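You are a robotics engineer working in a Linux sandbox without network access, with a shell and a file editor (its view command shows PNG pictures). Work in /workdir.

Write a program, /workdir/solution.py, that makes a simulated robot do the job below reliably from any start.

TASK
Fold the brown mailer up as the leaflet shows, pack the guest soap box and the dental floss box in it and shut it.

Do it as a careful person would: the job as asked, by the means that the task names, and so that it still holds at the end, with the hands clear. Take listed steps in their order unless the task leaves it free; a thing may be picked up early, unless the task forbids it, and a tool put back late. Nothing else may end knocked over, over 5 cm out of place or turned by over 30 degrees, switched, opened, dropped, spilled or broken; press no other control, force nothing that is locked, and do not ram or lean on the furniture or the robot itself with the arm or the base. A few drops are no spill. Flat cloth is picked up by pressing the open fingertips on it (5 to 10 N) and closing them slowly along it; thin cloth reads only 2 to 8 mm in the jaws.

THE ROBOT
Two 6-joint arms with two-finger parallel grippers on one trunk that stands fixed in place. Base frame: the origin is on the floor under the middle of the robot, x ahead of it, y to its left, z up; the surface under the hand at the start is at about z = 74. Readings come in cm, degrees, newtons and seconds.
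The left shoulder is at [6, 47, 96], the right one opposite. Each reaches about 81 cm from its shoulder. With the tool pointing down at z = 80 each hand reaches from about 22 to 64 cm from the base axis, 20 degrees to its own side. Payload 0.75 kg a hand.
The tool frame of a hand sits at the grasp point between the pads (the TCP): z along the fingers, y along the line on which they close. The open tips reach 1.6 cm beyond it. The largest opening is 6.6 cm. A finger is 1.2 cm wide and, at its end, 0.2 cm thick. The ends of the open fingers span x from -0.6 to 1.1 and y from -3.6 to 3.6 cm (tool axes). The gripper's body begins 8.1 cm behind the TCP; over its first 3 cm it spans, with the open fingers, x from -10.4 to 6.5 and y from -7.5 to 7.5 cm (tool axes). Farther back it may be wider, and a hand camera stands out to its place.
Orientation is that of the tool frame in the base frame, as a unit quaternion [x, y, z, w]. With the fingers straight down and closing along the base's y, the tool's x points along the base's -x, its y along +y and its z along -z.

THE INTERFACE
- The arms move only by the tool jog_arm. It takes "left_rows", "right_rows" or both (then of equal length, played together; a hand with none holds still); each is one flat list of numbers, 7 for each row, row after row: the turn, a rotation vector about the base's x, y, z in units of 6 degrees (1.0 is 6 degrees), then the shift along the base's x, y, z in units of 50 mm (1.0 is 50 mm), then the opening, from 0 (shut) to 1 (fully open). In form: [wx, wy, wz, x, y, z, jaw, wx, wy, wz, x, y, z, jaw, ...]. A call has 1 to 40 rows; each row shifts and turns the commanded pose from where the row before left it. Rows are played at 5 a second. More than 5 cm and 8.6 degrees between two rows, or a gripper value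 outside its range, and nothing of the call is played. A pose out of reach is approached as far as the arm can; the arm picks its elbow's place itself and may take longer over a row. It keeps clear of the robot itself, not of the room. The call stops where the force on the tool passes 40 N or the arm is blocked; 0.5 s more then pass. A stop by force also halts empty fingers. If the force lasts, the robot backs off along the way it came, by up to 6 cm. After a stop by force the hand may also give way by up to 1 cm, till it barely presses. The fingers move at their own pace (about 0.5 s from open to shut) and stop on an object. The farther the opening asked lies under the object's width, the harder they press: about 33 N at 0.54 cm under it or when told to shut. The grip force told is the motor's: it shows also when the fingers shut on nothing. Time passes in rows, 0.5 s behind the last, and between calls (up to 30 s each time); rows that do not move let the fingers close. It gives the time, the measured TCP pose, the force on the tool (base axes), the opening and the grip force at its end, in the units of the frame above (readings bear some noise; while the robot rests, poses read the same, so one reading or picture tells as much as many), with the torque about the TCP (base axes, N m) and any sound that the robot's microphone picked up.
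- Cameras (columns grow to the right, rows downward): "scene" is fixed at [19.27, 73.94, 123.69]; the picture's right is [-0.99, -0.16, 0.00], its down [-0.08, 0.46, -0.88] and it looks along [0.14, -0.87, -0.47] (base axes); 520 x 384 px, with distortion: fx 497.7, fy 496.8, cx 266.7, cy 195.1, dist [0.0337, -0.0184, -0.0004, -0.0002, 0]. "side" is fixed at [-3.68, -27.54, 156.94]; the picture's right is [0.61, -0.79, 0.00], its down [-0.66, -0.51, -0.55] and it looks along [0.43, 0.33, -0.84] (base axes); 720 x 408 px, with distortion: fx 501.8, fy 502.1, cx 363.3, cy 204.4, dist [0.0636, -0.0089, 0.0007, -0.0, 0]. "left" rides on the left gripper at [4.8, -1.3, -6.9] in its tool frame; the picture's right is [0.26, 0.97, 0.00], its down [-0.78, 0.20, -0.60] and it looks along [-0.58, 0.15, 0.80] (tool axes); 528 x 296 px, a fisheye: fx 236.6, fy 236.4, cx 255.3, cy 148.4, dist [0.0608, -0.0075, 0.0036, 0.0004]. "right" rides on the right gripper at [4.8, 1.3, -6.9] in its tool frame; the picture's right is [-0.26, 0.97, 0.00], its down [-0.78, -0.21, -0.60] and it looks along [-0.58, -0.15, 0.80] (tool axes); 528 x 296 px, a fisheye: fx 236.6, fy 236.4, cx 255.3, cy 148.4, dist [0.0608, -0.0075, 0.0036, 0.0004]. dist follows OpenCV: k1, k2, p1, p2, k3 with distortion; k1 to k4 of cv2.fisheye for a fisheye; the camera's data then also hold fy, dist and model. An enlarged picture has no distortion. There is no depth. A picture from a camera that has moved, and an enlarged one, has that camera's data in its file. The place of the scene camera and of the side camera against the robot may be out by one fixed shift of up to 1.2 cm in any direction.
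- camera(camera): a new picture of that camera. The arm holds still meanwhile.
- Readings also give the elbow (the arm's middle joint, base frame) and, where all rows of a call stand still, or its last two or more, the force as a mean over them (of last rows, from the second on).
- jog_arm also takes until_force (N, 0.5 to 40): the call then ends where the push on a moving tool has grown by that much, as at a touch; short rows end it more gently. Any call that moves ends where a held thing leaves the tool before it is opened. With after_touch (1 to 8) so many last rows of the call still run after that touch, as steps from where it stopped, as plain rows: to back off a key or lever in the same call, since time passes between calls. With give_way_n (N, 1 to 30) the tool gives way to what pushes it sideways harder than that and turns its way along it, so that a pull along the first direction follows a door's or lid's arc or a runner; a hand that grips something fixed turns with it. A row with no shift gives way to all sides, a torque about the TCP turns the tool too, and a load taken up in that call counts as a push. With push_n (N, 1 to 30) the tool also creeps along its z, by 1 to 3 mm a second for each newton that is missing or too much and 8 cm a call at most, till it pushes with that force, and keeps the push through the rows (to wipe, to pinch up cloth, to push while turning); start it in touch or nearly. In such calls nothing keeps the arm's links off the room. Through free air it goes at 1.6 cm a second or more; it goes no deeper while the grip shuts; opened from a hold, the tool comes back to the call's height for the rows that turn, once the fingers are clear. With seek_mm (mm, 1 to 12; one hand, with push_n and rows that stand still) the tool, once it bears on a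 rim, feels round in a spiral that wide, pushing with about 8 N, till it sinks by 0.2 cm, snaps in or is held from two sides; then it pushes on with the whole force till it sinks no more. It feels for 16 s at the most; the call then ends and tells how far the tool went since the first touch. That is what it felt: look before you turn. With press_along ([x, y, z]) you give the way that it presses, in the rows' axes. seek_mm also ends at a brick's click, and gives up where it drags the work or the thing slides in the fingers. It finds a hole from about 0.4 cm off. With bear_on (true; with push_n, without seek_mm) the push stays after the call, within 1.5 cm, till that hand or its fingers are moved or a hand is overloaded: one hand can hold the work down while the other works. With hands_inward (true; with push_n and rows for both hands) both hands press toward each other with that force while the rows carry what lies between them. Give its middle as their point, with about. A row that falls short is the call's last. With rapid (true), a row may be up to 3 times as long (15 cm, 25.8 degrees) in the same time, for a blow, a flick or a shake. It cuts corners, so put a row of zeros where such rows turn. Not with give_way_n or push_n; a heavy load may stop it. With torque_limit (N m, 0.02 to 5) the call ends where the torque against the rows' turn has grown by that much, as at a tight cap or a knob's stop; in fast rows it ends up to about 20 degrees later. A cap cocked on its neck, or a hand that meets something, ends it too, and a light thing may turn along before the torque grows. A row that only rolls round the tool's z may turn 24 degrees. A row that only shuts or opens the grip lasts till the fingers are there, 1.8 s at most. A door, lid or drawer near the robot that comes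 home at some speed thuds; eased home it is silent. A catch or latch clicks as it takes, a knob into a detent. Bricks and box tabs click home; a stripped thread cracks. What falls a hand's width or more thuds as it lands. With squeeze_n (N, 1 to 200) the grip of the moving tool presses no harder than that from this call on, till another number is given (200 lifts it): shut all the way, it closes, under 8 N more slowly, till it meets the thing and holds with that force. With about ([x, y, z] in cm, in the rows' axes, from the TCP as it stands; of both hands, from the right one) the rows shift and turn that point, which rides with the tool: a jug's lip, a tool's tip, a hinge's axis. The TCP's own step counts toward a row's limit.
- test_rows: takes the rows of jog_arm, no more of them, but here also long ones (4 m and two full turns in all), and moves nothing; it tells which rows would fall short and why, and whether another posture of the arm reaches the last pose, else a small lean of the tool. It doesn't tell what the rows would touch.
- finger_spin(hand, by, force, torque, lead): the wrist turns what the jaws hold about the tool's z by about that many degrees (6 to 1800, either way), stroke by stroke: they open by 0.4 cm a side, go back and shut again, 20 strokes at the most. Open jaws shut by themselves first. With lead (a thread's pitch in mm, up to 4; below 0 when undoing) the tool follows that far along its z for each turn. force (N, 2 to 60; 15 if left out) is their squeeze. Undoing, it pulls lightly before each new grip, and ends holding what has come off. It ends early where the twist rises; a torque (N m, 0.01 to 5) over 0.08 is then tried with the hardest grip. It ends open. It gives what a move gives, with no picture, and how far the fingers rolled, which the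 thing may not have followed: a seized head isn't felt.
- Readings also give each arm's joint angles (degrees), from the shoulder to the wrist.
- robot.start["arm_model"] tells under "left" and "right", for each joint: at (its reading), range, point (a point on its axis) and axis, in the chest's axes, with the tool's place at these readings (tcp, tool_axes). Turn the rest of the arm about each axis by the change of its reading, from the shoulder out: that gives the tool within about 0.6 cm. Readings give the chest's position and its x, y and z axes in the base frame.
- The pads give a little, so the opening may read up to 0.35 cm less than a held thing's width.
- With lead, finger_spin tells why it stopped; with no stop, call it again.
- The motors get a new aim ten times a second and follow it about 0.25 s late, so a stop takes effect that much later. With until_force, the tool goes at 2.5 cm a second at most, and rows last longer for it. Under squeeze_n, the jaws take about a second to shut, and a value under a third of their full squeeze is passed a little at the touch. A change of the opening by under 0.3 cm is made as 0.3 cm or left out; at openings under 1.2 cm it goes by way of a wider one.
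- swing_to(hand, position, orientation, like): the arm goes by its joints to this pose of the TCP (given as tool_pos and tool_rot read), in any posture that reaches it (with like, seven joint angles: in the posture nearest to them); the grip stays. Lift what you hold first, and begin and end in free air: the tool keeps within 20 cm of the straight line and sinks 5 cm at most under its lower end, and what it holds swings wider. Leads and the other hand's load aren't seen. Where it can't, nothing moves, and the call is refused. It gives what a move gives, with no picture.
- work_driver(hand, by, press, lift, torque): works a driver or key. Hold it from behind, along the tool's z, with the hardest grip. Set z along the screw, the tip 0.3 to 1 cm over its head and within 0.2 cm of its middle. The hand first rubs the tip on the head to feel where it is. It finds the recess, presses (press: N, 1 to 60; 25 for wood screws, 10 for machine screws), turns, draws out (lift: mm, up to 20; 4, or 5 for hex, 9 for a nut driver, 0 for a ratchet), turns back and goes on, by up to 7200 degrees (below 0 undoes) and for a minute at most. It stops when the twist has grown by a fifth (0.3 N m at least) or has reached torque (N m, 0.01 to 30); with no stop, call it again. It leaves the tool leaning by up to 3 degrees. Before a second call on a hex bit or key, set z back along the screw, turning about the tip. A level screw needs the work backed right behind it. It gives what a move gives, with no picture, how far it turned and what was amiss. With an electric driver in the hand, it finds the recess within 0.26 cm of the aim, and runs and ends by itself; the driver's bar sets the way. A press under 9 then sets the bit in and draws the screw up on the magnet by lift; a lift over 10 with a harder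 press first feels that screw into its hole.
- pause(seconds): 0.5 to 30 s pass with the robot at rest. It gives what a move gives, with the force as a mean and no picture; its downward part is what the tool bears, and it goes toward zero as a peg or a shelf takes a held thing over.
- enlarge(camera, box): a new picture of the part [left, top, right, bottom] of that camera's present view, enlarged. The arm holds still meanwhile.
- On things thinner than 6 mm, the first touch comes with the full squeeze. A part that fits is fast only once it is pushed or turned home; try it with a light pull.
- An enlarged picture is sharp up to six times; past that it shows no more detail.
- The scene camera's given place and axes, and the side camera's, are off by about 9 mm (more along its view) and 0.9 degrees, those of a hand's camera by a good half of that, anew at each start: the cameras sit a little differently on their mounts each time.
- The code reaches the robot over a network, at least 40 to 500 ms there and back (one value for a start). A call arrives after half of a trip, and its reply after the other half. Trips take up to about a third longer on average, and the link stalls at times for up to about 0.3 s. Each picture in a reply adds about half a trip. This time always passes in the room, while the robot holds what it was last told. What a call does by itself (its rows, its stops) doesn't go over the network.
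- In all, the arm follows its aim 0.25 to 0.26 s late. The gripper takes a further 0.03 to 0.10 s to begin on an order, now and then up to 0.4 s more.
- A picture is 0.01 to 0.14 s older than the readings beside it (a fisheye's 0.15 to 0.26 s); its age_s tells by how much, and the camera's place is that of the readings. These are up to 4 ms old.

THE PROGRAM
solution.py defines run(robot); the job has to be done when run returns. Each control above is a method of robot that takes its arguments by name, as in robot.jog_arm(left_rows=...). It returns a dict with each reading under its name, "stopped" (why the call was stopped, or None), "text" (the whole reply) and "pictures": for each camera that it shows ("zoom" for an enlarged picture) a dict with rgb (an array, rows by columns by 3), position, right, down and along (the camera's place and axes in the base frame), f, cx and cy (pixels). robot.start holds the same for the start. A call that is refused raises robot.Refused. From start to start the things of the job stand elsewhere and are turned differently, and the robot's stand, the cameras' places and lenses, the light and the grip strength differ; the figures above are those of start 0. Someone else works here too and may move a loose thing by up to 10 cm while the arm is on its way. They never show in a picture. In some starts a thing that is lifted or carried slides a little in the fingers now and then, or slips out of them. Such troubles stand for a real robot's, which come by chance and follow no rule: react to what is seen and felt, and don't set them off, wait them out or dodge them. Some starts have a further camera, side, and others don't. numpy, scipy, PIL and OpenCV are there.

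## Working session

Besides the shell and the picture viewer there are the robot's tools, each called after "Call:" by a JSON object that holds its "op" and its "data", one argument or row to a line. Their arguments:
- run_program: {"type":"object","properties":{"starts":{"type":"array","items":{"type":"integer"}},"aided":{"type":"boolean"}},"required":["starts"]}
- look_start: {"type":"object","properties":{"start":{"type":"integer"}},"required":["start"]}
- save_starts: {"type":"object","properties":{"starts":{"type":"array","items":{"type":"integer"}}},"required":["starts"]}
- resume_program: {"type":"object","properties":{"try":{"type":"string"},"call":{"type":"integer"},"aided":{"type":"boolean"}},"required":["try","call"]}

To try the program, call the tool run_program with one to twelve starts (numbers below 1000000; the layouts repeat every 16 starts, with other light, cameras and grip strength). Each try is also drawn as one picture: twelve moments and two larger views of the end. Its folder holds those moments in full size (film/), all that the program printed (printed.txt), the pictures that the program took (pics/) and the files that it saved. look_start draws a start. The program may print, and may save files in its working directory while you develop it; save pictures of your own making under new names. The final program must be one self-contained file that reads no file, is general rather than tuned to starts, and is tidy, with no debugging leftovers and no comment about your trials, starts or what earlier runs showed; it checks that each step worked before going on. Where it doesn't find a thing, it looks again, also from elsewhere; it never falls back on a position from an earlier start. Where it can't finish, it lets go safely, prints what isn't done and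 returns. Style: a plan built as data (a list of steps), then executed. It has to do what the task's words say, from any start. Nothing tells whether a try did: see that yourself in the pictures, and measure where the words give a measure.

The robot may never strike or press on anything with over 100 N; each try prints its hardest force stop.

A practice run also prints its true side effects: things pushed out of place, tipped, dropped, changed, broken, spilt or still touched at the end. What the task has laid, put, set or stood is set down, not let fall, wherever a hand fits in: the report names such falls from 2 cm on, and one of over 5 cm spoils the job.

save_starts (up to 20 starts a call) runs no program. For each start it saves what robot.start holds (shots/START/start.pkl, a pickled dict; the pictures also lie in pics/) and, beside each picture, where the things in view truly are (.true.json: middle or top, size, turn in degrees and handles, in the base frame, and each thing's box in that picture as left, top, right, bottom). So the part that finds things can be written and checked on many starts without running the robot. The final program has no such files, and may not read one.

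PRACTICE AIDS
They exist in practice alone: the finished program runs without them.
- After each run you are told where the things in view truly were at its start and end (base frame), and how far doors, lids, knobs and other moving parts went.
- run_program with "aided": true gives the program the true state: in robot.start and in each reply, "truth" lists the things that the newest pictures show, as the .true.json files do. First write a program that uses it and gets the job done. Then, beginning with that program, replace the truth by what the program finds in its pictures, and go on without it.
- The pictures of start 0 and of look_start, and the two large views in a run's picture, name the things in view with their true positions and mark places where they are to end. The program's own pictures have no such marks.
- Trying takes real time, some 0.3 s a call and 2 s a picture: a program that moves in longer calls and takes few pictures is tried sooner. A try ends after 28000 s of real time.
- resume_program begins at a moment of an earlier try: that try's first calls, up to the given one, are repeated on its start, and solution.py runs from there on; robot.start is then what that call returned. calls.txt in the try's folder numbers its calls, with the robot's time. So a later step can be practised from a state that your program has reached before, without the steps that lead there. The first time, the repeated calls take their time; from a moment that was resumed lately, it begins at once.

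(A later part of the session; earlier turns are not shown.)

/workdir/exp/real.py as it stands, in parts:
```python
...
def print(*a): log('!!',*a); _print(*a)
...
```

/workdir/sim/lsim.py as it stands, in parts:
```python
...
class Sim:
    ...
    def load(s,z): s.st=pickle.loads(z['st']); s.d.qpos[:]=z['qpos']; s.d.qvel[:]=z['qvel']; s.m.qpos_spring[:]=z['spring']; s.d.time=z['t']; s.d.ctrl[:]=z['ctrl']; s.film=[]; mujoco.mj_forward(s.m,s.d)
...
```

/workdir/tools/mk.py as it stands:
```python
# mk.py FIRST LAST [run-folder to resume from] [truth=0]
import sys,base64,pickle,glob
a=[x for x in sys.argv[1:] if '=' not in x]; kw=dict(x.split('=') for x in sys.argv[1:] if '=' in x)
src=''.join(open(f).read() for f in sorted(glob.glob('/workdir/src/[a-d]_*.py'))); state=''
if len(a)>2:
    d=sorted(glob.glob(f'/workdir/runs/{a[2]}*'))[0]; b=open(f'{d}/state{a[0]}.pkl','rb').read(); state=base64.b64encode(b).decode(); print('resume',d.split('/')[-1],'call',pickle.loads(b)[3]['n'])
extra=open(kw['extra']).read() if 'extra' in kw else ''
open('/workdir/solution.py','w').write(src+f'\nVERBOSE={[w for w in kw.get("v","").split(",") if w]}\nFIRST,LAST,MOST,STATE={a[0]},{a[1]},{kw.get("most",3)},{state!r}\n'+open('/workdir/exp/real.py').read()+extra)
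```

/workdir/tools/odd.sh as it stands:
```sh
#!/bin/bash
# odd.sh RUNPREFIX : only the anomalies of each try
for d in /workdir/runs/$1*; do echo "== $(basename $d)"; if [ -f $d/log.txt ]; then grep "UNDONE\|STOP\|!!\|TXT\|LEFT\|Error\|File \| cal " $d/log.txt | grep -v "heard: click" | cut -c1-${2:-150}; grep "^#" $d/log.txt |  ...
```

Call:
{"op": "run_program", "data": {
  "starts": [11,12,13,14,15,16],
  "aided": true
}}

```text
start 11: the program ran to its end; ended at 1009 s after 530 calls; force stops 0; side effects: none; picture: runs/079_start11/film.png
truly, at the start (base frame, cm): brown mailer middle [34.4, -5.4, 74.1], turned -62.0 degrees; guest soap box middle [41.8, 21.6, 74.9], turned -86.0 degrees; brown mailer inside top [34.7, -5.2, 74.3], turned -62.0 degrees; dental floss box middle [37.5, -50.4, 74.8], turned -163.0 degrees; brown mailer left back ear middle [36.3, 7.8, 74.1], turned to 0.0 degrees (shut 90.0, open 0.0); brown mailer left outer wall middle [28.8, 4.9, 74.1], turned to -0.0 degrees (shut 90.0, open 0.0); brown mailer left wall top middle [27.3, 7.8, 74.1], turned to -0.0 degrees (shut 90.0, open 0.0); brown mailer left inner wall middle [25.8, 10.6, 74.1], turned to -0.0 degrees (shut 90.0, open 0.0); brown mailer left lid wing middle [43.8, 10.8, 74.1], turned to 0.0 degrees (shut 90.0, open 0.0); brown mailer back wall middle [41.5, -1.6, 74.1], turned to -0.0 degrees (shut 90.0, open 0.0); brown mailer left front ear middle [22.3, 0.3, 74.1], turned to -0.0 degrees (shut 90.0, open 0.0); brown mailer lid middle [48.4, 2.1, 74.1], turned to -0.0 degrees (shut 90.0, open 0.0); brown mailer right front ear middle [32.5, -18.6, 74.1], turned to -0.0 degrees (shut 90.0, open 0.0); brown mailer front wall middle [27.3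, -9.2, 74.1], turned to 0.0 degrees (shut 90.0, open 0.0); brown mailer right wall top middle [41.5, -18.6, 74.1], turned to -0.0 degrees (shut 90.0, open 0.0); brown mailer right inner wall middle [42.9, -21.4, 74.1], turned to -0.0 degrees (shut 90.0, open 0.0)
truly, at the end (base frame, cm): brown mailer middle [39.4, -0.2, 74.1], turned -89.0 degrees; guest soap box middle [39.8, 2.7, 75.2], turned -179.0 degrees; brown mailer inside top [39.8, -0.2, 74.3], turned -89.0 degrees; dental floss box middle [39.7, -3.2, 75.1], turned 2.0 degrees; brown mailer left wall top middle [39.2, 8.3, 79.9], turned to 94.7 degrees (shut 90.0, open 0.0); brown mailer right wall top middle [39.7, -8.7, 79.9], turned to 94.2 degrees (shut 90.0, open 0.0); brown mailer left front ear middle [36.3, 8.2, 76.9], turned to 89.4 degrees (shut 90.0, open 0.0); brown mailer right front ear middle [36.7, -8.8, 76.9], turned to 89.4 degrees (shut 90.0, open 0.0); brown mailer left outer wall middle [39.2, 8.6, 77.1], turned to 89.6 degrees (shut 90.0, open 0.0); brown mailer right outer wall middle [39.7, -9.1, 77.1], turned to 89.5 degrees (shut 90.0, open 0.0); brown mailer left lid wing middle [39.4, 7.2, 77.6], turned to 96.5 degrees (shut 90.0, open 0.0); brown mailer left inner wall middle [39.2, 7.9, 77.1], turned to 84.5 degrees (shut 90.0, open 0.0); brown mailer right lid wing middle [39.7, -7.7, 77.6], turned to 96.4 degrees (shut 90.0, open 0.0); brown mailer right inner wall middle [39.6, -8.4, 77.1], turned to 85.1 degrees (shut 90.0, open 0.0); brown mailer left back ear middle [42.1, 8.4, 76.9], turned to 89.5 degrees (shut 90.0, open 0.0); brown mailer right back ear middle [42.5, -8.7, 76.9], turned to 89.5 degrees (shut 90.0, open 0.0)
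truly, parts that move: brown mailer left back ear turns from 90 (shut) to 0 (open) degrees: 0 at the start, -34.5 to 149.2 on the way, 89.5 at the end; brown mailer left outer wall turns from 90 (shut) to 0 (open) degrees: -0 at the start, -0 to 90.5 on the way, 89.6 at the end; brown mailer left wall top turns from 90 (shut) to 0 (open) degrees: -0 at the start, -0 to 94.8 on the way, 94.7 at the end; brown mailer left inner wall turns from 90 (shut) to 0 (open) degrees: -0 at the start, -0 to 102.6 on the way, 84.5 at the end; brown mailer left lid wing turns from 90 (shut) to 0 (open) degrees: 0 at the start, 0 to 164.1 on the way, 96.5 at the end; brown mailer back wall turns from 90 (shut) to 0 (open) degrees: -0 at the start, -0 to 91.2 on the way, 91.1 at the end; brown mailer left front ear turns from 90 (shut) to 0 (open) degrees: -0 at the start, -35.8 to 153 on the way, 89.4 at the end; brown mailer lid turns from 90 (shut) to 0 (open) degrees: -0 at the start, -0.6 to 91.5 on the way, 91.5 at the end

start 12: the program ran to its end; ended at 1082 s after 547 calls; force stops 0; side effects: none; picture: runs/079_start12/film.png
truly, at the start (base frame, cm): brown mailer middle [34.1, -6.1, 74.1], turned -87.0 degrees; guest soap box middle [43.4, 26.5, 74.9], turned -142.0 degrees; brown mailer inside top [34.5, -6.0, 74.3], turned -87.0 degrees; dental floss box middle [46.2, -27.0, 74.8], turned 13.0 degrees; brown mailer right outer wall middle [34.7, -17.8, 74.1], turned to -0.0 degrees (shut 90.0, open 0.0); brown mailer right back ear middle [42.6, -16.3, 74.1], turned to 0.0 degrees (shut 90.0, open 0.0); brown mailer right wall top middle [34.9, -21.0, 74.1], turned to -0.0 degrees (shut 90.0, open 0.0); brown mailer right inner wall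 middle [35.1, -24.2, 74.1], turned to -0.0 degrees (shut 90.0, open 0.0); brown mailer right front ear middle [26.8, -17.2, 74.1], turned to -0.0 degrees (shut 90.0, open 0.0); brown mailer back wall middle [42.1, -5.6, 74.1], turned to -0.0 degrees (shut 90.0, open 0.0); brown mailer right lid wing middle [50.6, -14.9, 74.1], turned to 0.0 degrees (shut 90.0, open 0.0); brown mailer left wall top middle [33.2, 8.9, 74.1], turned to -0.0 degrees (shut 90.0, open 0.0); brown mailer left outer wall middle [33.4, 5.7, 74.1], turned to -0.0 degrees (shut 90.0, open 0.0); brown mailer left inner wall middle [33.0, 12.0, 74.1], turned to -0.0 degrees (shut 90.0, open 0.0); brown mailer left back ear middle [41.4, 5.1, 74.1], turned to 0.0 degrees (shut 90.0, open 0.0); brown mailer front wall middle [26.1, -6.5, 74.1], turned to 0.0 degrees (shut 90.0, open 0.0)
truly, at the end (base frame, cm): brown mailer middle [40.9, 0.9, 74.1], turned -89.0 degrees; guest soap box middle [41.2, 3.7, 75.2], turned 2.0 degrees; brown mailer inside top [41.3, 0.9, 74.3], turned -89.0 degrees; brown mailer left wall top middle [40.8, 9.4, 79.9], turned to 94.3 degrees (shut 90.0, open 0.0); brown mailer right wall top middle [41.1, -7.6, 79.9], turned to 94.8 degrees (shut 90.0, open 0.0); brown mailer left front ear middle [37.8, 9.3, 76.9], turned to 89.4 degrees (shut 90.0, open 0.0); brown mailer left outer wall middle [40.8, 9.7, 77.1], turned to 89.5 degrees (shut 90.0, open 0.0); brown mailer left lid wing middle [40.9, 8.3, 77.6], turned to 97.6 degrees (shut 90.0, open 0.0); brown mailer left inner wall middle [40.8, 9.0, 77.1], turned to 85.0 degrees (shut 90.0, open 0.0); brown mailer right front ear middle [38.2, -7.7, 76.9], turned to 89.4 degrees (shut 90.0, open 0.0); brown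 mailer right outer wall middle [41.1, -8.0, 77.1], turned to 89.5 degrees (shut 90.0, open 0.0); brown mailer left back ear middle [43.6, 9.4, 76.9], turned to 89.5 degrees (shut 90.0, open 0.0); brown mailer right lid wing middle [41.2, -6.5, 77.6], turned to 98.2 degrees (shut 90.0, open 0.0); brown mailer right inner wall middle [41.1, -7.3, 77.1], turned to 84.5 degrees (shut 90.0, open 0.0); brown mailer right back ear middle [44.0, -7.6, 76.9], turned to 89.5 degrees (shut 90.0, open 0.0); brown mailer lid middle [41.0, 0.9, 79.7], turned to 91.5 degrees (shut 90.0, open 0.0)
truly, parts that move: brown mailer right outer wall turns from 90 (shut) to 0 (open) degrees: -0 at the start, -0 to 90.4 on the way, 89.5 at the end; brown mailer right back ear turns from 90 (shut) to 0 (open) degrees: 0 at the start, -36 to 146.4 on the way, 89.5 at the end; brown mailer right wall top turns from 90 (shut) to 0 (open) degrees: -0 at the start, -0 to 94.8 on the way, 94.8 at the end; brown mailer right inner wall turns from 90 (shut) to 0 (open) degrees: -0 at the start, -0 to 104.8 on the way, 84.5 at the end; brown mailer right front ear turns from 90 (shut) to 0 (open) degrees: -0 at the start, -36.4 to 146.2 on the way, 89.4 at the end; brown mailer back wall turns from 90 (shut) to 0 (open) degrees: -0 at the start, -0 to 91 on the way, 90.9 at the end; brown mailer right lid wing turns from 90 (shut) to 0 (open) degrees: 0 at the start, 0 to 165.6 on the way, 98.2 at the end; brown mailer left wall top turns from 90 (shut) to 0 (open) degrees: -0 at the start, -0 to 94.4 on the way, 94.3 at the end

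start 13: the program ran to its end; ended at 1207 s after 549 calls; force stops 0; side effects: none; picture: runs/079_start13/film.png
truly, at the start (base frame, cm): brown mailer middle [37.3, -2.1, 74.1], turned -58.0 degrees; guest soap box middle [39.4, 23.9, 74.9], turned 95.0 degrees; brown mailer inside top [37.7, -1.9, 74.3], turned -58.0 degrees; dental floss box middle [35.4, -27.0, 74.8], turned 53.0 degrees; brown mailer right front ear middle [36.4, -15.4, 74.1], turned to -0.0 degrees (shut 90.0, open 0.0); brown mailer front wall middle [30.6, -6.4, 74.1], turned to 0.0 degrees (shut 90.0, open 0.0); brown mailer right outer wall middle [43.6, -12.0, 74.1], turned to -0.0 degrees (shut 90.0, open 0.0); brown mailer right wall top middle [45.4, -14.7, 74.1], turned to -0.0 degrees (shut 90.0, open 0.0); brown mailer left wall top middle [29.3, 10.6, 74.1], turned to -0.0 degrees (shut 90.0, open 0.0); brown mailer left outer wall middle [31.1, 7.8, 74.1], turned to -0.0 degrees (shut 90.0, open 0.0); brown mailer right inner wall middle [47.0, -17.4, 74.1], turned to -0.0 degrees (shut 90.0, open 0.0); brown mailer left inner wall middle [27.6, 13.2, 74.1], turned to -0.0 degrees (shut 90.0, open 0.0); brown mailer left front ear middle [24.9, 2.8, 74.1], turned to -0.0 degrees (shut 90.0, open 0.0); brown mailer left back ear middle [38.3, 11.2, 74.1], turned to 0.0 degrees (shut 90.0, open 0.0); brown mailer right back ear middle [49.8, -6.9, 74.1], turned to 0.0 degrees (shut 90.0, open 0.0); brown mailer back wall middle [44.2, 2.2, 74.1], turned to -0.0 degrees (shut 90.0, open 0.0)
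truly, at the end (base frame, cm): brown mailer middle [41.7, -0.8, 74.1], turned -91.0 degrees; guest soap box middle [42.1, 2.0, 75.2], turned 1.0 degrees; brown mailer inside top [42.1, -0.8, 74.3], turned -91.0 degrees; dental floss box middle [42.1, -3.8, 75.1], turned 180.0 degrees; brown mailer right wall top middle [41.6, -9.3, 79.9], turned to 94.2 degrees (shut 90.0, open 0.0); brown mailer left wall top middle [41.8, 7.8, 79.9], turned to 94.0 degrees (shut 90.0, open 0.0); brown mailer left front ear middle [38.9, 7.8, 76.9], turned to 89.4 degrees (shut 90.0, open 0.0); brown mailer right front ear middle [38.6, -9.2, 76.9], turned to 89.4 degrees (shut 90.0, open 0.0); brown mailer right outer wall middle [41.6, -9.6, 77.1], turned to 89.5 degrees (shut 90.0, open 0.0); brown mailer left outer wall middle [41.8, 8.1, 77.1], turned to 89.5 degrees (shut 90.0, open 0.0); brown mailer right lid wing middle [41.7, -8.3, 77.6], turned to 95.7 degrees (shut 90.0, open 0.0); brown mailer right inner wall middle [41.6, -8.9, 77.1], turned to 85.1 degrees (shut 90.0, open 0.0); brown mailer left lid wing middle [41.9, 6.6, 77.6], turned to 98.6 degrees (shut 90.0, open 0.0); brown mailer left inner wall middle [41.8, 7.4, 77.1], turned to 85.3 degrees (shut 90.0, open 0.0); brown mailer right back ear middle [44.4, -9.3, 76.9], turned to 89.5 degrees (shut 90.0, open 0.0); brown mailer left back ear middle [44.6, 7.7, 76.9], turned to 89.5 degrees (shut 90.0, open 0.0)
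truly, parts that move: brown mailer right front ear turns from 90 (shut) to 0 (open) degrees: -0 at the start, -37.5 to 150.7 on the way, 89.4 at the end; brown mailer front wall turns from 90 (shut) to 0 (open) degrees: 0 at the start, 0 to 150.1 on the way, 89.3 at the end; brown mailer right outer wall turns from 90 (shut) to 0 (open) degrees: -0 at the start, -0 to 90.4 on the way, 89.5 at the end; brown mailer right wall top turns from 90 (shut) to 0 (open) degrees: -0 at the start, -0 to 94.2 on the way, 94.2 at the end; brown mailer left wall top turns from 90 (shut) to 0 (open) degrees: -0 at the start, -0 to 94.4 on the way, 94 at the end; brown mailer left outer wall turns from 90 (shut) to 0 (open) degrees: -0 at the start, -0 to 90.4 on the way, 89.5 at the end; brown mailer right inner wall turns from 90 (shut) to 0 (open) degrees: -0 at the start, -0.1 to 119.5 on the way, 85.1 at the end; brown mailer left inner wall turns from 90 (shut) to 0 (open) degrees: -0 at the start, -0 to 117.8 on the way, 85.3 at the end

start 14: the program ran to its end; ended at 1271 s after 589 calls; force stops 0; side effects: none; picture: runs/079_start14/film.png
truly, at the start (base frame, cm): brown mailer middle [36.5, -8.7, 74.1], turned -126.0 degrees; guest soap box middle [43.9, 28.7, 74.9], turned -54.0 degrees; brown mailer inside top [36.8, -8.9, 74.3], turned -126.0 degrees; dental floss box middle [46.5, -39.4, 74.8], turned 6.0 degrees; brown mailer left front ear middle [36.4, 4.7, 74.1], turned to -0.0 degrees (shut 90.0, open 0.0); brown mailer left wall top middle [45.2, 3.5, 74.1], turned to -0.0 degrees (shut 90.0, open 0.0); brown mailer left outer wall middle [43.4, 0.9, 74.1], turned to -0.0 degrees (shut 90.0, open 0.0); brown mailer right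 lid wing middle [43.7, -26.0, 74.1], turned to 0.0 degrees (shut 90.0, open 0.0); brown mailer left inner wall middle [47.1, 6.0, 74.1], turned to -0.0 degrees (shut 90.0, open 0.0); brown mailer front wall middle [30.0, -4.0, 74.1], turned to 0.0 degrees (shut 90.0, open 0.0); brown mailer right back ear middle [36.6, -22.0, 74.1], turned to 0.0 degrees (shut 90.0, open 0.0); brown mailer tuck flap middle [55.5, -22.4, 74.1], turned to -0.0 degrees (shut 90.0, open 0.0); brown mailer lid middle [49.4, -18.0, 74.1], turned to -0.0 degrees (shut 90.0, open 0.0); brown mailer left back ear middle [49.2, -4.6, 74.1], turned to 0.0 degrees (shut 90.0, open 0.0); brown mailer back wall middle [43.0, -13.4, 74.1], turned to -0.0 degrees (shut 90.0, open 0.0); brown mailer right wall top middle [27.7, -20.8, 74.1], turned to -0.0 degrees (shut 90.0, open 0.0)
truly, at the end (base frame, cm): brown mailer middle [41.1, -0.7, 74.1], turned -90.0 degrees; guest soap box middle [41.8, 2.4, 75.2], turned -179.0 degrees; brown mailer inside top [41.5, -0.7, 74.3], turned -90.0 degrees; dental floss box middle [41.7, -3.5, 75.1], turned -180.0 degrees; brown mailer right wall top middle [41.1, -9.2, 79.9], turned to 94.3 degrees (shut 90.0, open 0.0); brown mailer left wall top middle [41.1, 7.8, 79.9], turned to 94.4 degrees (shut 90.0, open 0.0); brown mailer right front ear middle [38.1, -9.2, 76.9], turned to 89.4 degrees (shut 90.0, open 0.0); brown mailer left front ear middle [38.2, 7.8, 76.9], turned to 89.4 degrees (shut 90.0, open 0.0); brown mailer right outer wall middle [41.1, -9.5, 77.1], turned to 89.5 degrees (shut 90.0, open 0.0); brown mailer left outer wall middle [41.1, 8.2, 77.1], turned to 89.5 degrees (shut 90.0, open 0.0); brown mailer right lid wing middle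 [41.2, -8.2, 77.6], turned to 96.1 degrees (shut 90.0, open 0.0); brown mailer right inner wall middle [41.1, -8.8, 77.1], turned to 85.0 degrees (shut 90.0, open 0.0); brown mailer left lid wing middle [41.2, 6.8, 77.6], turned to 96.8 degrees (shut 90.0, open 0.0); brown mailer left inner wall middle [41.1, 7.5, 77.1], turned to 84.9 degrees (shut 90.0, open 0.0); brown mailer right back ear middle [43.9, -9.2, 76.9], turned to 89.5 degrees (shut 90.0, open 0.0); brown mailer left back ear middle [44.0, 7.8, 76.9], turned to 89.5 degrees (shut 90.0, open 0.0)
truly, parts that move: brown mailer left front ear turns from 90 (shut) to 0 (open) degrees: -0 at the start, -37.8 to 143.3 on the way, 89.4 at the end; brown mailer left wall top turns from 90 (shut) to 0 (open) degrees: -0 at the start, -0 to 94.5 on the way, 94.4 at the end; brown mailer left outer wall turns from 90 (shut) to 0 (open) degrees: -0 at the start, -0 to 90.4 on the way, 89.5 at the end; brown mailer right lid wing turns from 90 (shut) to 0 (open) degrees: 0 at the start, 0 to 166.2 on the way, 96.1 at the end; brown mailer left inner wall turns from 90 (shut) to 0 (open) degrees: -0 at the start, -0 to 110.2 on the way, 84.9 at the end; brown mailer front wall turns from 90 (shut) to 0 (open) degrees: 0 at the start, 0 to 150.2 on the way, 89.3 at the end; brown mailer right back ear turns from 90 (shut) to 0 (open) degrees: 0 at the start, -36.7 to 147.2 on the way, 89.5 at the end; brown mailer tuck flap turns from 90 (shut) to 0 (open) degrees: -0 at the start, -0 to 131.3 on the way, 88.1 at the end

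start 15: the program ran to its end; ended at 1386 s after 666 calls; force stops 1, the hardest at 41 N; side effects: none; picture: runs/079_start15/film.png
truly, at the start (base frame, cm): brown mailer middle [37.5, -8.0, 74.1], turned -113.0 degrees; guest soap box middle [44.5, 18.0, 74.9], turned -41.0 degrees; brown mailer inside top [37.9, -8.1, 74.3], turned -113.0 degrees; dental floss box middle [40.9, -38.6, 74.8], turned 140.0 degrees; brown mailer right lid wing middle [48.4, -23.2, 74.1], turned to 0.0 degrees (shut 90.0, open 0.0); brown mailer right back ear middle [40.6, -20.9, 74.1], turned to 0.0 degrees (shut 90.0, open 0.0); brown mailer right inner wall middle [30.5, -24.7, 74.1], turned to -0.0 degrees (shut 90.0, open 0.0); brown mailer right wall top middle [31.7, -21.8, 74.1], turned to -0.0 degrees (shut 90.0, open 0.0); brown mailer left front ear middle [34.4, 5.0, 74.1], turned to -0.0 degrees (shut 90.0, open 0.0); brown mailer right outer wall middle [32.9, -18.8, 74.1], turned to -0.0 degrees (shut 90.0, open 0.0); brown mailer lid middle [52.2, -14.2, 74.1], turned to -0.0 degrees (shut 90.0, open 0.0); brown mailer tuck flap middle [59.1, -17.1, 74.1], turned to -0.0 degrees (shut 90.0, open 0.0); brown mailer front wall middle [30.1, -4.8, 74.1], turned to 0.0 degrees (shut 90.0, open 0.0); brown mailer left outer wall middle [42.1, 2.9, 74.1], turned to -0.0 degrees (shut 90.0, open 0.0); brown mailer back wall middle [44.9, -11.1, 74.1], turned to -0.0 degrees (shut 90.0, open 0.0); brown mailer left wall top middle [43.3, 5.8, 74.1], turned to -0.0 degrees (shut 90.0, open 0.0)
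truly, at the end (base frame, cm): brown mailer middle [41.5, -1.6, 74.1], turned -96.0 degrees; guest soap box middle [42.3, 1.3, 75.2], turned 173.0 degrees; brown mailer inside top [41.9, -1.6, 74.3], turned -96.0 degrees; dental floss box middle [42.1, -4.6, 75.1], turned -7.0 degrees; brown mailer right wall top middle [40.5, -10.0, 79.9], turned to 93.3 degrees (shut 90.0, open 0.0); brown mailer right front ear middle [37.6, -9.7, 76.9], turned to 89.4 degrees (shut 90.0, open 0.0); brown mailer right outer wall middle [40.5, -10.4, 77.1], turned to 89.5 degrees (shut 90.0, open 0.0); brown mailer right lid wing middle [40.7, -9.0, 77.6], turned to 96.8 degrees (shut 90.0, open 0.0); brown mailer right inner wall middle [40.5, -9.6, 77.1], turned to 86.0 degrees (shut 90.0, open 0.0); brown mailer left wall top middle [42.4, 6.9, 79.9], turned to 94.7 degrees (shut 90.0, open 0.0); brown mailer right back ear middle [43.3, -10.3, 76.9], turned to 89.5 degrees (shut 90.0, open 0.0); brown mailer left front ear middle [39.5, 7.2, 76.9], turned to 89.4 degrees (shut 90.0, open 0.0); brown mailer left outer wall middle [42.4, 7.2, 77.1], turned to 89.5 degrees (shut 90.0, open 0.0); brown mailer left lid wing middle [42.4, 5.8, 77.6], turned to 96.8 degrees (shut 90.0, open 0.0); brown mailer left inner wall middle [42.4, 6.5, 77.1], turned to 84.6 degrees (shut 90.0, open 0.0); brown mailer lid middle [41.5, -1.6, 79.7], turned to 91.5 degrees (shut 90.0, open 0.0)
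truly, parts that move: brown mailer right lid wing turns from 90 (shut) to 0 (open) degrees: 0 at the start, 0 to 165.2 on the way, 96.8 at the end; brown mailer right back ear turns from 90 (shut) to 0 (open) degrees: 0 at the start, -37.7 to 147 on the way, 89.5 at the end; brown mailer right inner wall turns from 90 (shut) to 0 (open) degrees: -0 at the start, -0 to 118.9 on the way, 86 at the end; brown mailer right wall top turns from 90 (shut) to 0 (open) degrees: -0 at the start, -0 to 94 on the way, 93.3 at the end; brown mailer left front ear turns from 90 (shut) to 0 (open) degrees: -0 at the start, -39.6 to 146.4 on the way, 89.4 at the end; brown mailer right outer wall turns from 90 (shut) to 0 (open) degrees: -0 at the start, -0 to 90.5 on the way, 89.5 at the end; brown mailer lid turns from 90 (shut) to 0 (open) degrees: -0 at the start, -1.5 to 91.5 on the way, 91.5 at the end; brown mailer tuck flap turns from 90 (shut) to 0 (open) degrees: -0 at the start, -0 to 123.5 on the way, 93.1 at the end
Trouble with "roll the right side in": stopped in row 8 (right hand): the force on the tool passed its limit at 41 N (the readings are from after the stop); the commanded pose is now the measured one
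Trouble with "pack the dental floss box": stopped in row 14 (left hand): the arm was blocked (hand on the other arm); the commanded pose is now the measured one

start 16: the program ran to its end; ended at 1178 s after 548 calls; force stops 0; side effects: none; picture: runs/079_start16/film.png
truly, at the start (base frame, cm): brown mailer middle [27.7, 3.2, 74.1], turned -115.0 degrees; guest soap box middle [43.0, 25.8, 74.9], turned -31.0 degrees; brown mailer inside top [28.0, 3.1, 74.3], turned -115.0 degrees; dental floss box middle [35.5, -22.6, 74.8], turned -135.0 degrees; brown mailer left wall top middle [34.0, 16.8, 74.1], turned to -0.0 degrees (shut 90.0, open 0.0); brown mailer left inner wall middle [35.3, 19.7, 74.1], turned to -0.0 degrees (shut 90.0, open 0.0); brown mailer left outer wall middle [32.6, 13.9, 74.1], turned to -0.0 degrees (shut 90.0, open 0.0); brown mailer left back ear middle [39.4, 9.6, 74.1], turned to 0.0 degrees (shut 90.0, open 0.0); brown mailer left lid wing middle [46.3, 5.4, 74.1], turned to 0.0 degrees (shut 90.0, open 0.0); brown mailer left front ear middle [25.0, 16.3, 74.1], turned to -0.0 degrees (shut 90.0, open 0.0); brown mailer back wall middle [35.0, -0.2, 74.1], turned to -0.0 degrees (shut 90.0, open 0.0); brown mailer right back ear middle [30.3, -9.9, 74.1], turned to 0.0 degrees (shut 90.0, open 0.0); brown mailer right lid wing middle [38.0, -12.4, 74.1], turned to 0.0 degrees (shut 90.0, open 0.0); brown mailer lid middle [42.1, -3.5, 74.1], turned to -0.0 degrees (shut 90.0, open 0.0); brown mailer front wall middle [20.4, 6.6, 74.1], turned to 0.0 degrees (shut 90.0, open 0.0); brown mailer right wall top middle [21.4, -10.4, 74.1], turned to -0.0 degrees (shut 90.0, open 0.0)
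truly, at the end (base frame, cm): brown mailer middle [40.4, -0.4, 74.1], turned -89.0 degrees; guest soap box middle [40.9, 2.2, 75.2], turned -179.0 degrees; brown mailer inside top [40.8, -0.4, 74.3], turned -89.0 degrees; dental floss box middle [41.2, -3.3, 75.1], turned 2.0 degrees; brown mailer right wall top middle [40.6, -8.9, 79.9], turned to 92.5 degrees (shut 90.0, open 0.0); brown mailer left wall top middle [40.2, 8.1, 79.9], turned to 94.2 degrees (shut 90.0, open 0.0); brown mailer right front ear middle [37.6, -9.0, 76.9], turned to 89.4 degrees (shut 90.0, open 0.0); brown mailer right outer wall middle [40.6, -9.3, 77.1], turned to 89.5 degrees (shut 90.0, open 0.0); brown mailer right lid wing middle [40.6, -7.8, 77.6], turned to 98.1 degrees (shut 90.0, open 0.0); brown mailer right inner wall middle [40.6, -8.5, 77.1], turned to 86.8 degrees (shut 90.0, open 0.0); brown mailer left front ear middle [37.2, 8.0, 76.9], turned to 89.4 degrees (shut 90.0, open 0.0); brown mailer left outer wall middle [40.2, 8.4, 77.1], turned to 89.5 degrees (shut 90.0, open 0.0); brown mailer left lid wing middle [40.3, 7.1, 77.6], turned to 95.4 degrees (shut 90.0, open 0.0); brown mailer left inner wall middle [40.2, 7.7, 77.1], turned to 85.0 degrees (shut 90.0, open 0.0); brown mailer right back ear middle [43.4, -8.9, 76.9], turned to 89.4 degrees (shut 90.0, open 0.0); brown mailer left back ear middle [43.0, 8.2, 76.9], turned to 89.5 degrees (shut 90.0, open 0.0)
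truly, parts that move: brown mailer left wall top turns from 90 (shut) to 0 (open) degrees: -0 at the start, -0 to 94.3 on the way, 94.2 at the end; brown mailer left inner wall turns from 90 (shut) to 0 (open) degrees: -0 at the start, -0 to 109.4 on the way, 85 at the end; brown mailer left outer wall turns from 90 (shut) to 0 (open) degrees: -0 at the start, -0 to 90.4 on the way, 89.5 at the end; brown mailer left back ear turns from 90 (shut) to 0 (open) degrees: 0 at the start, -35.2 to 146 on the way, 89.5 at the end; brown mailer left lid wing turns from 90 (shut) to 0 (open) degrees: 0 at the start, 0 to 163.5 on the way, 95.4 at the end; brown mailer left front ear turns from 90 (shut) to 0 (open) degrees: -0 at the start, -36.1 to 149.2 on the way, 89.4 at the end; brown mailer back wall turns from 90 (shut) to 0 (open) degrees: -0 at the start, -0 to 91.1 on the way, 91 at the end; brown mailer right back ear turns from 90 (shut) to 0 (open) degrees: 0 at the start, -35.5 to 144.5 on the way, 89.4 at the end
```

```bash
cd /workdir && tools/odd.sh 079 130; echo; grep -n "" runs/079_start15/log.txt | sed -n '/\[22\]/,/\[26\]/p' | cut -c1-190 | head -60
```

```text
== 079_start11
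   cal [35.69 -5.35 28.22] err [1.29 0.05 0.22] share 0.87
#3 [3] line mailer up t67 c64 M 33.3 -0.9 7.6 |  UNDONE
   STOP call 316 stopped in row 40 (left hand): the held thing left the tool; the commanded pose is now the measured one
LEFT []
#32 [33] press lid shut t1002 c527 M 40.9 -0.3 1.6 |  
== 079_start12
   cal [34.09 -6.53  2.41] err [-0.01 -0.43 -0.59] share 0.91
#15 [16] lift right side t477 c256 M 41.1 0.0 2.6 | rt=4 UNDONE
   STOP call 332 stopped in row 40 (left hand): the held thing left the tool; the commanded pose is now the measured one
   STOP call 368 stopped in row 40 (right hand): the held thing left the tool; the commanded pose is now the measured one
   STOP call 529 stopped in row 32 (left hand): the held thing left the tool; the commanded pose is now the measured one
LEFT []
#33 [33] press lid shut t1075 c544 M 41.3 0.1 1.1 |  
== 079_start13
   cal [36.72 -2.04 32.3 ] err [-0.58  0.06  0.3 ] share 0.83
#4 [3] line mailer up t111 c79 M 32.5 -0.5 6.3 |  UNDONE
   STOP call 529 stopped in row 26 (left hand): the held thing left the tool; the commanded pose is now the measured one
LEFT []
#33 [33] press lid shut t1198 c546 M 41.2 -0.8 -1.0 |  
== 079_start14
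   cal [ 36.2   -8.08 -35.29] err [-0.3   0.62  0.71] share 0.69
#2 [1] slide guest soap box aside t71 c56 M 36.2 -8.1 -35.3 |  [43.4 29.8] UNDONE
#3 [1] slide guest soap box aside t94 c71 M 36.2 -8.1 -35.3 |  [43.3 29.8] UNDONE
#4 [1] slide guest soap box aside t116 c84 M 36.2 -8.1 -35.3 |  [43.2 30.5] UNDONE
#5 [3] line mailer up t131 c93 M 34.7 -1.5 -18.3 |  UNDONE
#17 [16] lift right side t567 c279 M 40.9 -0.5 -1.1 |  UNDONE
   STOP call 355 stopped in row 40 (left hand): the held thing left the tool; the commanded pose is now the measured one
#34 [32] tuck flap in t1209 c567 M 40.8 0.1 1.4 | lid=41 tuck=84 UNDONE
LEFT []
#36 [33] press lid shut t1263 c586 M 40.7 0.0 0.8 | lid=88 tuck=90 
== 079_start15
   cal [ 37.35  -8.08 -23.16] err [-0.15 -0.08 -0.16] share 0.78
#3 [3] line mailer up t80 c64 M 35.7 -1.1 -15.9 |  UNDONE
#15 [16] lift right side t495 c251 M 40.9 -0.3 0.2 |  UNDONE
#16 [16] lift right side t516 c260 M 40.9 -0.3 -0.0 | lid=-2 UNDONE
#17 [16] lift right side t536 c268 M 40.9 -0.3 -0.3 |  UNDONE
#21 [19] lift left side t653 c324 M 40.8 0.5 -1.3 |  UNDONE
   STOP call 356 stopped in row 40 (left hand): the held thing left the tool; the commanded pose is now the measured one
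#26 [23] roll right side in t835 c403 M 40.2 -0.1 0.6 | rw=4 ro=92 rt=90 ri=90 UNDONE
   STOP call 407 stopped in row 8 (right hand): the force on the tool passed its limit at 41 N (the readings are from after the st
!! Trouble with "roll the right side in": stopped in row 8 (right hand): the force on the tool passed its limit at 41 N (the readi
#27 [23] roll right side in t858 c413 M 40.8 2.6 -1.9 | rbe=80 ro=55 rt=51 ri=66 UNDONE
#28 [23] roll right side in t916 c440 M 40.2 2.7 -0.8 | front=93 UNDONE
   STOP call 514 stopped in row 14 (left hand): the arm was blocked (hand on the other arm); the commanded pose is now the measure
   TXT call 514 left hand out of reach, approached as far as the arm can: row 13 (row 13: the arm would meet the other arm; short 
!! Trouble with "pack the dental floss box": stopped in row 14 (left hand): the arm was blocked (hand on the other arm); the comma
#31 [25] pack dental floss box t1075 c520 M 40.4 3.2 -1.8 | tuck=4 UNDONE
LEFT []
#41 [33] press lid shut t1379 c663 M 41.3 -1.7 -6.8 | back=95 
== 079_start16
   cal [ 27.46   2.94 -25.61] err [-0.24 -0.26 -0.61] share 0.81
#4 [3] line mailer up t108 c79 M 29.9 0.4 -11.1 |  UNDONE
   STOP call 331 stopped in row 40 (left hand): the held thing left the tool; the commanded pose is now the measured one
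   STOP call 367 stopped in row 40 (right hand): the held thing left the tool; the commanded pose is now the measured one
LEFT []
#33 [33] press lid shut t1170 c545 M 40.0 -0.8 0.0 |  

32:#25 [22] raise right side t795 c387 M 40.1 -0.0 -0.3 | front=90 rfe=86 ro=43 rt=4 
33:      err M -0.3 -0.4 0.6 | lbe=-8 lfe=-10 lt=8 li=-8 ri=-16 share 0.64
34:#26 [23] roll right side in t835 c403 M 40.2 -0.1 0.6 | rw=4 ro=92 rt=90 ri=90 UNDONE
35:   STOP call 407 stopped in row 8 (right hand): the force on the tool passed its limit at 41 N (the readings are from after the stop); the commanded pose is now the measured one
36:!! Trouble with "roll the right side in": stopped in row 8 (right hand): the force on the tool passed its limit at 41 N (the readings are from after the stop); the commanded pose is now t
37:      err M -0.1 -0.3 0.1 | lbe=-10 lfe=-7 lt=7 li=-9 share 0.77
38:#27 [23] roll right side in t858 c413 M 40.8 2.6 -1.9 | rbe=80 ro=55 rt=51 ri=66 UNDONE
39:      err M -0.4 -0.4 0.2 | lbe=-10 lfe=-7 lt=7 li=-9 share 0.74
40:      err M -0.3 -0.4 0.2 | lbe=-10 lfe=-7 lt=7 li=-9 share 0.73
41:#28 [23] roll right side in t916 c440 M 40.2 2.7 -0.8 | front=93 UNDONE
42:   TXT call 452 heard: click
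43:      err M -0.2 -0.3 0.3 | lt=8 li=-9 share 0.80
44:#29 [23] roll right side in t959 c457 M 40.3 2.9 -0.7 | front=88 lid=2 lbe=89 lfe=89 rbe=89 ro=89 rt=89 ri=89 
45:      err M -0.1 -0.2 -0.1 | lt=7 li=-9 share 0.84
46:      err M -0.0 -0.2 0.2 | lt=8 li=-9 share 0.83
47:#30 [24] pack guest soap box t1019 c491 M 40.4 3.2 -1.8 |  [40.9  5.9] 
48:   STOP call 514 stopped in row 14 (left hand): the arm was blocked (hand on the other arm); the commanded pose is now the measured one
49:   TXT call 514 left hand out of reach, approached as far as the arm can: row 13 (row 13: the arm would meet the other arm; short by 2.1 cm and 7.0 degrees)
50:!! Trouble with "pack the dental floss box": stopped in row 14 (left hand): the arm was blocked (hand on the other arm); the commanded pose is now the measured one
51:      err M -0.0 -0.2 0.2 | lt=8 li=-9 share 0.81
52:#31 [25] pack dental floss box t1075 c520 M 40.4 3.2 -1.8 | tuck=4 UNDONE
53:      spot none dental floss box [40.84  5.9  74.3 ]
54:      spot none dental floss box [40.84  5.9  74.3 ]
55:      err M -0.0 -0.2 0.1 | lt=8 li=-9 share 0.84
56:#32 [25] pack dental floss box t1092 c532 M 40.4 3.2 -1.9 |  [40.9  0.2] 
57:#33 [26] bend tuck flap t1131 c553 M 40.4 3.0 -1.2 | tuck=63 
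```

```bash
cd /workdir && cat tools/sides.py | cut -c1-250; python3 tools/sides.py 079_start15 | cut -c1-220; sed -n '385,458p' runs/079_start15/calls.txt | cut -c1-60 | awk '{printf "%s %s %s | ", $1,$2,$3} END {print ""}'; ls runs/079_start15/pics | sed -n '1,3p;$p'
```

```text
import pickle,numpy as np,sys,glob
exec(open('/workdir/src/a_model.py').read())
for run in sys.argv[1:]:
    R=pickle.load(open(glob.glob(f'/workdir/runs/{run}*/views.pkl')[0],'rb')); last=None
    for r in R:
        t=r['things']; v=[t.get(f'{s} {n}',{}).get('now') for s in('left','right') for n in('outer wall','wall top','inner wall')]+[t.get(n,{}).get('now') for n in('front wall','back wall')]+[t['brown mailer']['tilt']]
        if v!=last and max(x or 0 for x in v[:6])>20: print(r['n'],r['call'],v)
        last=v
22 353 [41.2, 1.4, 10.2, 1.8, 0.8, 7.9, 86.8, 86.1, 0]
23 366 [89.5, 81.5, 97.7, 1.8, 0.8, 7.9, 87.7, 88.4, 1]
24 377 [89.6, 81.5, 97.7, 1.8, 0.8, 7.8, 90.0, 88.5, 0]
24 387 [89.6, 81.5, 97.7, 42.1, 1.4, 8.4, 90.1, 88.6, 0]
25 403 [89.6, 81.5, 97.7, 89.7, 69.9, 106.5, 90.0, 88.7, 0]
26 413 [89.6, 81.5, 97.7, 51.9, 49.5, 67.2, 89.9, 88.7, 0]
27 423 [89.6, 81.5, 97.7, 51.9, 49.5, 67.2, 90.5, 88.7, 1]
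27 440 [89.6, 81.5, 97.7, 51.0, 51.2, 69.2, 89.4, 88.7, 0]
28 457 [89.6, 81.5, 97.7, 89.5, 88.3, 91.0, 89.7, 89.3, 0]
32 542 [90.4, 94.1, 85.1, 89.5, 88.3, 91.0, 89.7, 89.4, 0]
32 553 [90.4, 94.2, 85.1, 89.5, 88.3, 91.0, 89.7, 89.3, 0]
34 572 [90.3, 94.3, 85.0, 89.5, 88.2, 91.0, 89.7, 89.7, 0]
35 583 [89.5, 94.3, 85.0, 90.4, 88.5, 90.8, 89.7, 89.7, 0]
35 593 [89.5, 94.3, 85.0, 90.4, 90.4, 89.6, 89.7, 89.3, 0]
36 603 [89.5, 94.2, 85.0, 90.4, 90.4, 89.5, 89.7, 89.8, 0]
37 613 [89.5, 94.2, 85.0, 90.4, 90.6, 89.5, 89.7, 90.8, 0]
38 618 [89.5, 94.2, 85.0, 89.5, 90.2, 89.1, 89.7, 90.8, 0]
38 628 [89.5, 95.0, 84.3, 89.5, 90.1, 89.1, 88.3, 89.1, 0]
38 634 [89.5, 94.7, 84.6, 89.5, 89.9, 89.3, 89.0, 88.6, 0]
39 642 [89.5, 94.7, 84.6, 90.4, 94.0, 86.5, 89.2, 89.3, 0]
39 654 [89.5, 94.7, 84.6, 90.4, 94.0, 86.4, 89.4, 90.9, 0]
40 663 [89.5, 94.7, 84.6, 89.5, 93.3, 86.0, 89.4, 90.9, 0]
385 795.2 s | 386 795.4 s | 387 795.9 s | 388 800.8 s | 389 802.4 s | 390 803.3 s | 391 812.1 s | 392 813.7 s | 393 817.1 s | 394 819.7 s | 395 821.2 s | 396 824.6 s | 397 826.7 s | 398 829.3 s | 399 830.9 s | 400 834.1 s | 401 835.4 s | 402 835.7 s | 403 836.0 s | 404 841.2 s | 405 842.5 s | 406 843.4 s | 407 845.7 s | 408 848.4 s | 409 851.2 s | 410 856.6 s | 411 857.9 s | 412 858.1 s | 413 858.6 s | 414 863.0 s | 415 868.4 s | 416 870.0 s | 417 871.0 s | 418 872.0 s | 419 874.2 s | 420 875.2 s | 421 876.5 s | 422 876.8 s | 423 877.2 s | 424 880.8 s | 425 883.4 s | 426 884.3 s | 427 885.2 s | 428 893.4 s | 429 896.8 s | 430 899.4 s | 431 900.9 s | 432 904.3 s | 433 906.5 s | 434 907.4 s | 435 910.0 s | 436 911.7 s | 437 914.9 s | 438 916.2 s | 439 916.5 s | 440 916.9 s | 441 922.6 s | 442 925.2 s | 443 926.1 s | 444 927.3 s | 445 935.5 s | 446 938.8 s | 447 941.4 s | 448 943.0 s | 449 946.4 s | 450 948.4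 s | 451 949.4 s | 452 952.0 s | 453 953.6 s | 454 957.5 s | 455 958.7 s | 456 959.0 s | 457 959.4 s | 458 962.6 s | 
000_left.json
000_left.png
000_right.json
721_right.png
```

```bash
cd /workdir && cat exp/x_rep.py | cut -c1-300; python3 - <<'EOF'
import pickle,numpy as np,glob,cv2
R=pickle.load(open('/workdir/runs/079_start15/views.pkl','rb'))
ims=[]
for r in R:
    if r['call'] in (403,440) and r['kind']=='track': ims.append(np.hstack([v[0]['rgb'] for v in r['views']]))
    if r['kind']=='track': cal=r['cal']
print(cal.round(2).reshape(2,12))
cv2.imwrite('/workdir/view/a.png',cv2.resize(np.vstack(ims)[:,:,::-1],None,fx=1.3,fy=1.3,interpolation=cv2.INTER_CUBIC))
EOF
python3 tools/mk.py 25 23 079_start15 most=2 extra=exp/x_rep.py v=roll
```

```text
_stroke=Arms.stroke
def _rep_stroke(A,paths,**k):
    spy=A.robot
    (hand,path),=list(paths.items())[:1]
    parts=[path] if len(paths)>1 or len(path)<99 else [path[:-7]]+[[p] for p in path[-7:]]
    for part in parts:
        _stroke(A,{**paths,hand:part},**k); a=A[hand]; spy.camera(camera=hand); t=spy.true
        log(hand[0],'tip',t.local(a.pose(-SIDE[hand]).point),'F',a.force.round(),'w',a.width,*[round(t[hand+' '+n],1) for n in ROLL+('front ear','back ear')],'walls',round(t['front']),round(t['back']),t.state[:3],spy.things['brown mailer']['tilt']); spy.fresh=set()
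Arms.stroke=_rep_stroke
[[ 0.19  0.21 -0.1   0.13 -0.28 -2.24 -0.85 -0.2   0.15 -0.2  -0.11  0.3 ]
 [ 0.12  0.23 -0.28 -0.71  1.09  2.16  0.24  0.47 -0.87 -0.33 -0.07  0.19]]
resume 079_start15 call 387
```

View /workdir/view/a.png

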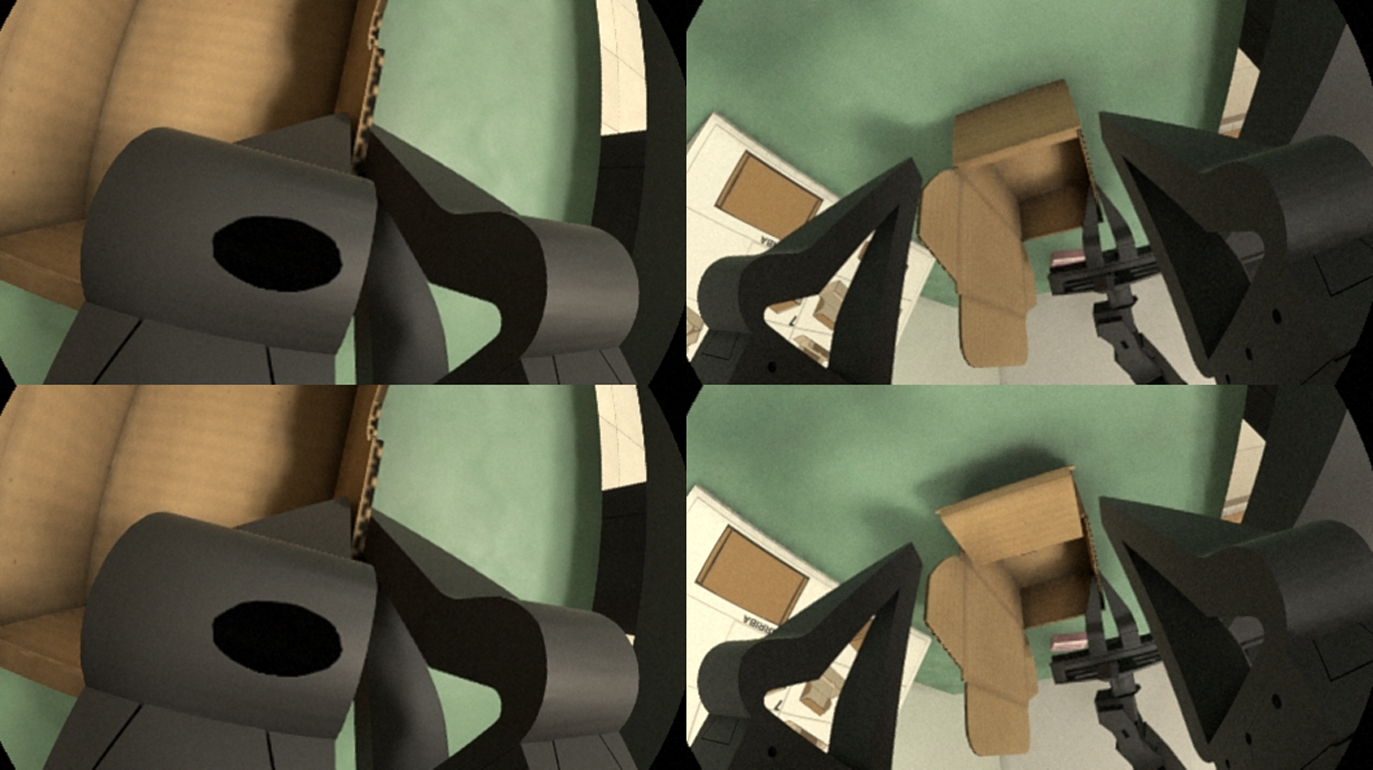

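Call:
{"op": "resume_program", "data": {
  "try": "079_start15",
  "call": 387,
  "aided": true
}}

```text
start 15: the program ran to its end; ended at 834 s after 23 calls; force stops 0; side effects: order box front is still touched; picture: runs/080_start15/film.png
truly, at the start (base frame, cm): brown mailer middle [37.5, -8.0, 74.1], turned -113.0 degrees; guest soap box middle [44.5, 18.0, 74.9], turned -41.0 degrees; brown mailer inside top [37.9, -8.1, 74.3], turned -113.0 degrees; dental floss box middle [40.9, -38.6, 74.8], turned 140.0 degrees; brown mailer right lid wing middle [48.4, -23.2, 74.1], turned to 0.0 degrees (shut 90.0, open 0.0); brown mailer right back ear middle [40.6, -20.9, 74.1], turned to 0.0 degrees (shut 90.0, open 0.0); brown mailer right inner wall middle [30.5, -24.7, 74.1], turned to -0.0 degrees (shut 90.0, open 0.0); brown mailer right wall top middle [31.7, -21.8, 74.1], turned to -0.0 degrees (shut 90.0, open 0.0); brown mailer left front ear middle [34.4, 5.0, 74.1], turned to -0.0 degrees (shut 90.0, open 0.0); brown mailer right outer wall middle [32.9, -18.8, 74.1], turned to -0.0 degrees (shut 90.0, open 0.0); brown mailer lid middle [52.2, -14.2, 74.1], turned to -0.0 degrees (shut 90.0, open 0.0); brown mailer tuck flap middle [59.1, -17.1, 74.1], turned to -0.0 degrees (shut 90.0, open 0.0); brown mailer front wall middle [30.1, -4.8, 74.1], turned to 0.0 degrees (shut 90.0, open 0.0); brown mailer left outer wall middle [42.1, 2.9, 74.1], turned to -0.0 degrees (shut 90.0, open 0.0); brown mailer back wall middle [44.9, -11.1, 74.1], turned to -0.0 degrees (shut 90.0, open 0.0); brown mailer left wall top middle [43.3, 5.8, 74.1], turned to -0.0 degrees (shut 90.0, open 0.0)
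truly, at the end (base frame, cm): brown mailer middle [40.4, 0.3, 74.2], turned -90.0 degrees; guest soap box middle [43.8, 34.4, 74.9], turned -23.0 degrees; brown mailer inside top [40.8, 0.3, 74.3], turned -90.0 degrees; dental floss box middle [40.9, -38.6, 74.8], turned 140.0 degrees; brown mailer front wall middle [35.3, 0.3, 77.0], turned to 90.0 degrees (shut 90.0, open 0.0); brown mailer left front ear middle [37.6, 8.8, 76.9], turned to 89.4 degrees (shut 90.0, open 0.0); brown mailer left inner wall middle [40.4, 8.4, 77.2], turned to 97.7 degrees (shut 90.0, open 0.0); brown mailer left wall top middle [40.4, 8.8, 80.0], turned to 81.5 degrees (shut 90.0, open 0.0); brown mailer left outer wall middle [40.5, 9.1, 77.1], turned to 89.6 degrees (shut 90.0, open 0.0); brown mailer left back ear middle [43.4, 8.8, 76.9], turned to 89.4 degrees (shut 90.0, open 0.0); brown mailer back wall middle [45.6, 0.3, 77.1], turned to 89.3 degrees (shut 90.0, open 0.0); brown mailer lid middle [45.8, 0.3, 84.9], turned to -0.6 degrees (shut 90.0, open 0.0); brown mailer right front ear middle [37.5, -8.2, 76.9], turned to 89.5 degrees (shut 90.0, open 0.0); brown mailer right inner wall middle [40.4, -7.9, 77.3], turned to 99.9 degrees (shut 90.0, open 0.0); brown mailer left lid wing middle [45.8, 10.1, 85.0], turned to 0.1 degrees (shut 90.0, open 0.0); brown mailer right wall top middle [40.4, -8.3, 80.0], turned to 79.2 degrees (shut 90.0, open 0.0)
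truly, parts that move: brown mailer right lid wing turns from 90 (shut) to 0 (open) degrees: 0 at the start, 0 to 0.9 on the way, 0.8 at the end; brown mailer right back ear turns from 90 (shut) to 0 (open) degrees: 0 at the start, -37.7 to 147 on the way, 89.4 at the end; brown mailer right inner wall turns from 90 (shut) to 0 (open) degrees: -0 at the start, -0 to 117.2 on the way, 99.9 at the end; brown mailer right wall top turns from 90 (shut) to 0 (open) degrees: -0 at the start, -0 to 79.6 on the way, 79.2 at the end; brown mailer left front ear turns from 90 (shut) to 0 (open) degrees: -0 at the start, -39.6 to 146.4 on the way, 89.4 at the end; brown mailer right outer wall turns from 90 (shut) to 0 (open) degrees: -0 at the start, -0 to 90.3 on the way, 89.6 at the end; brown mailer lid turns from 90 (shut) to 0 (open) degrees: -0 at the start, -0.6 to 0.7 on the way, -0.6 at the end; brown mailer tuck flap turns from 90 (shut) to 0 (open) degrees: -0 at the start, -0 to -0 on the way, 0 at the end
```

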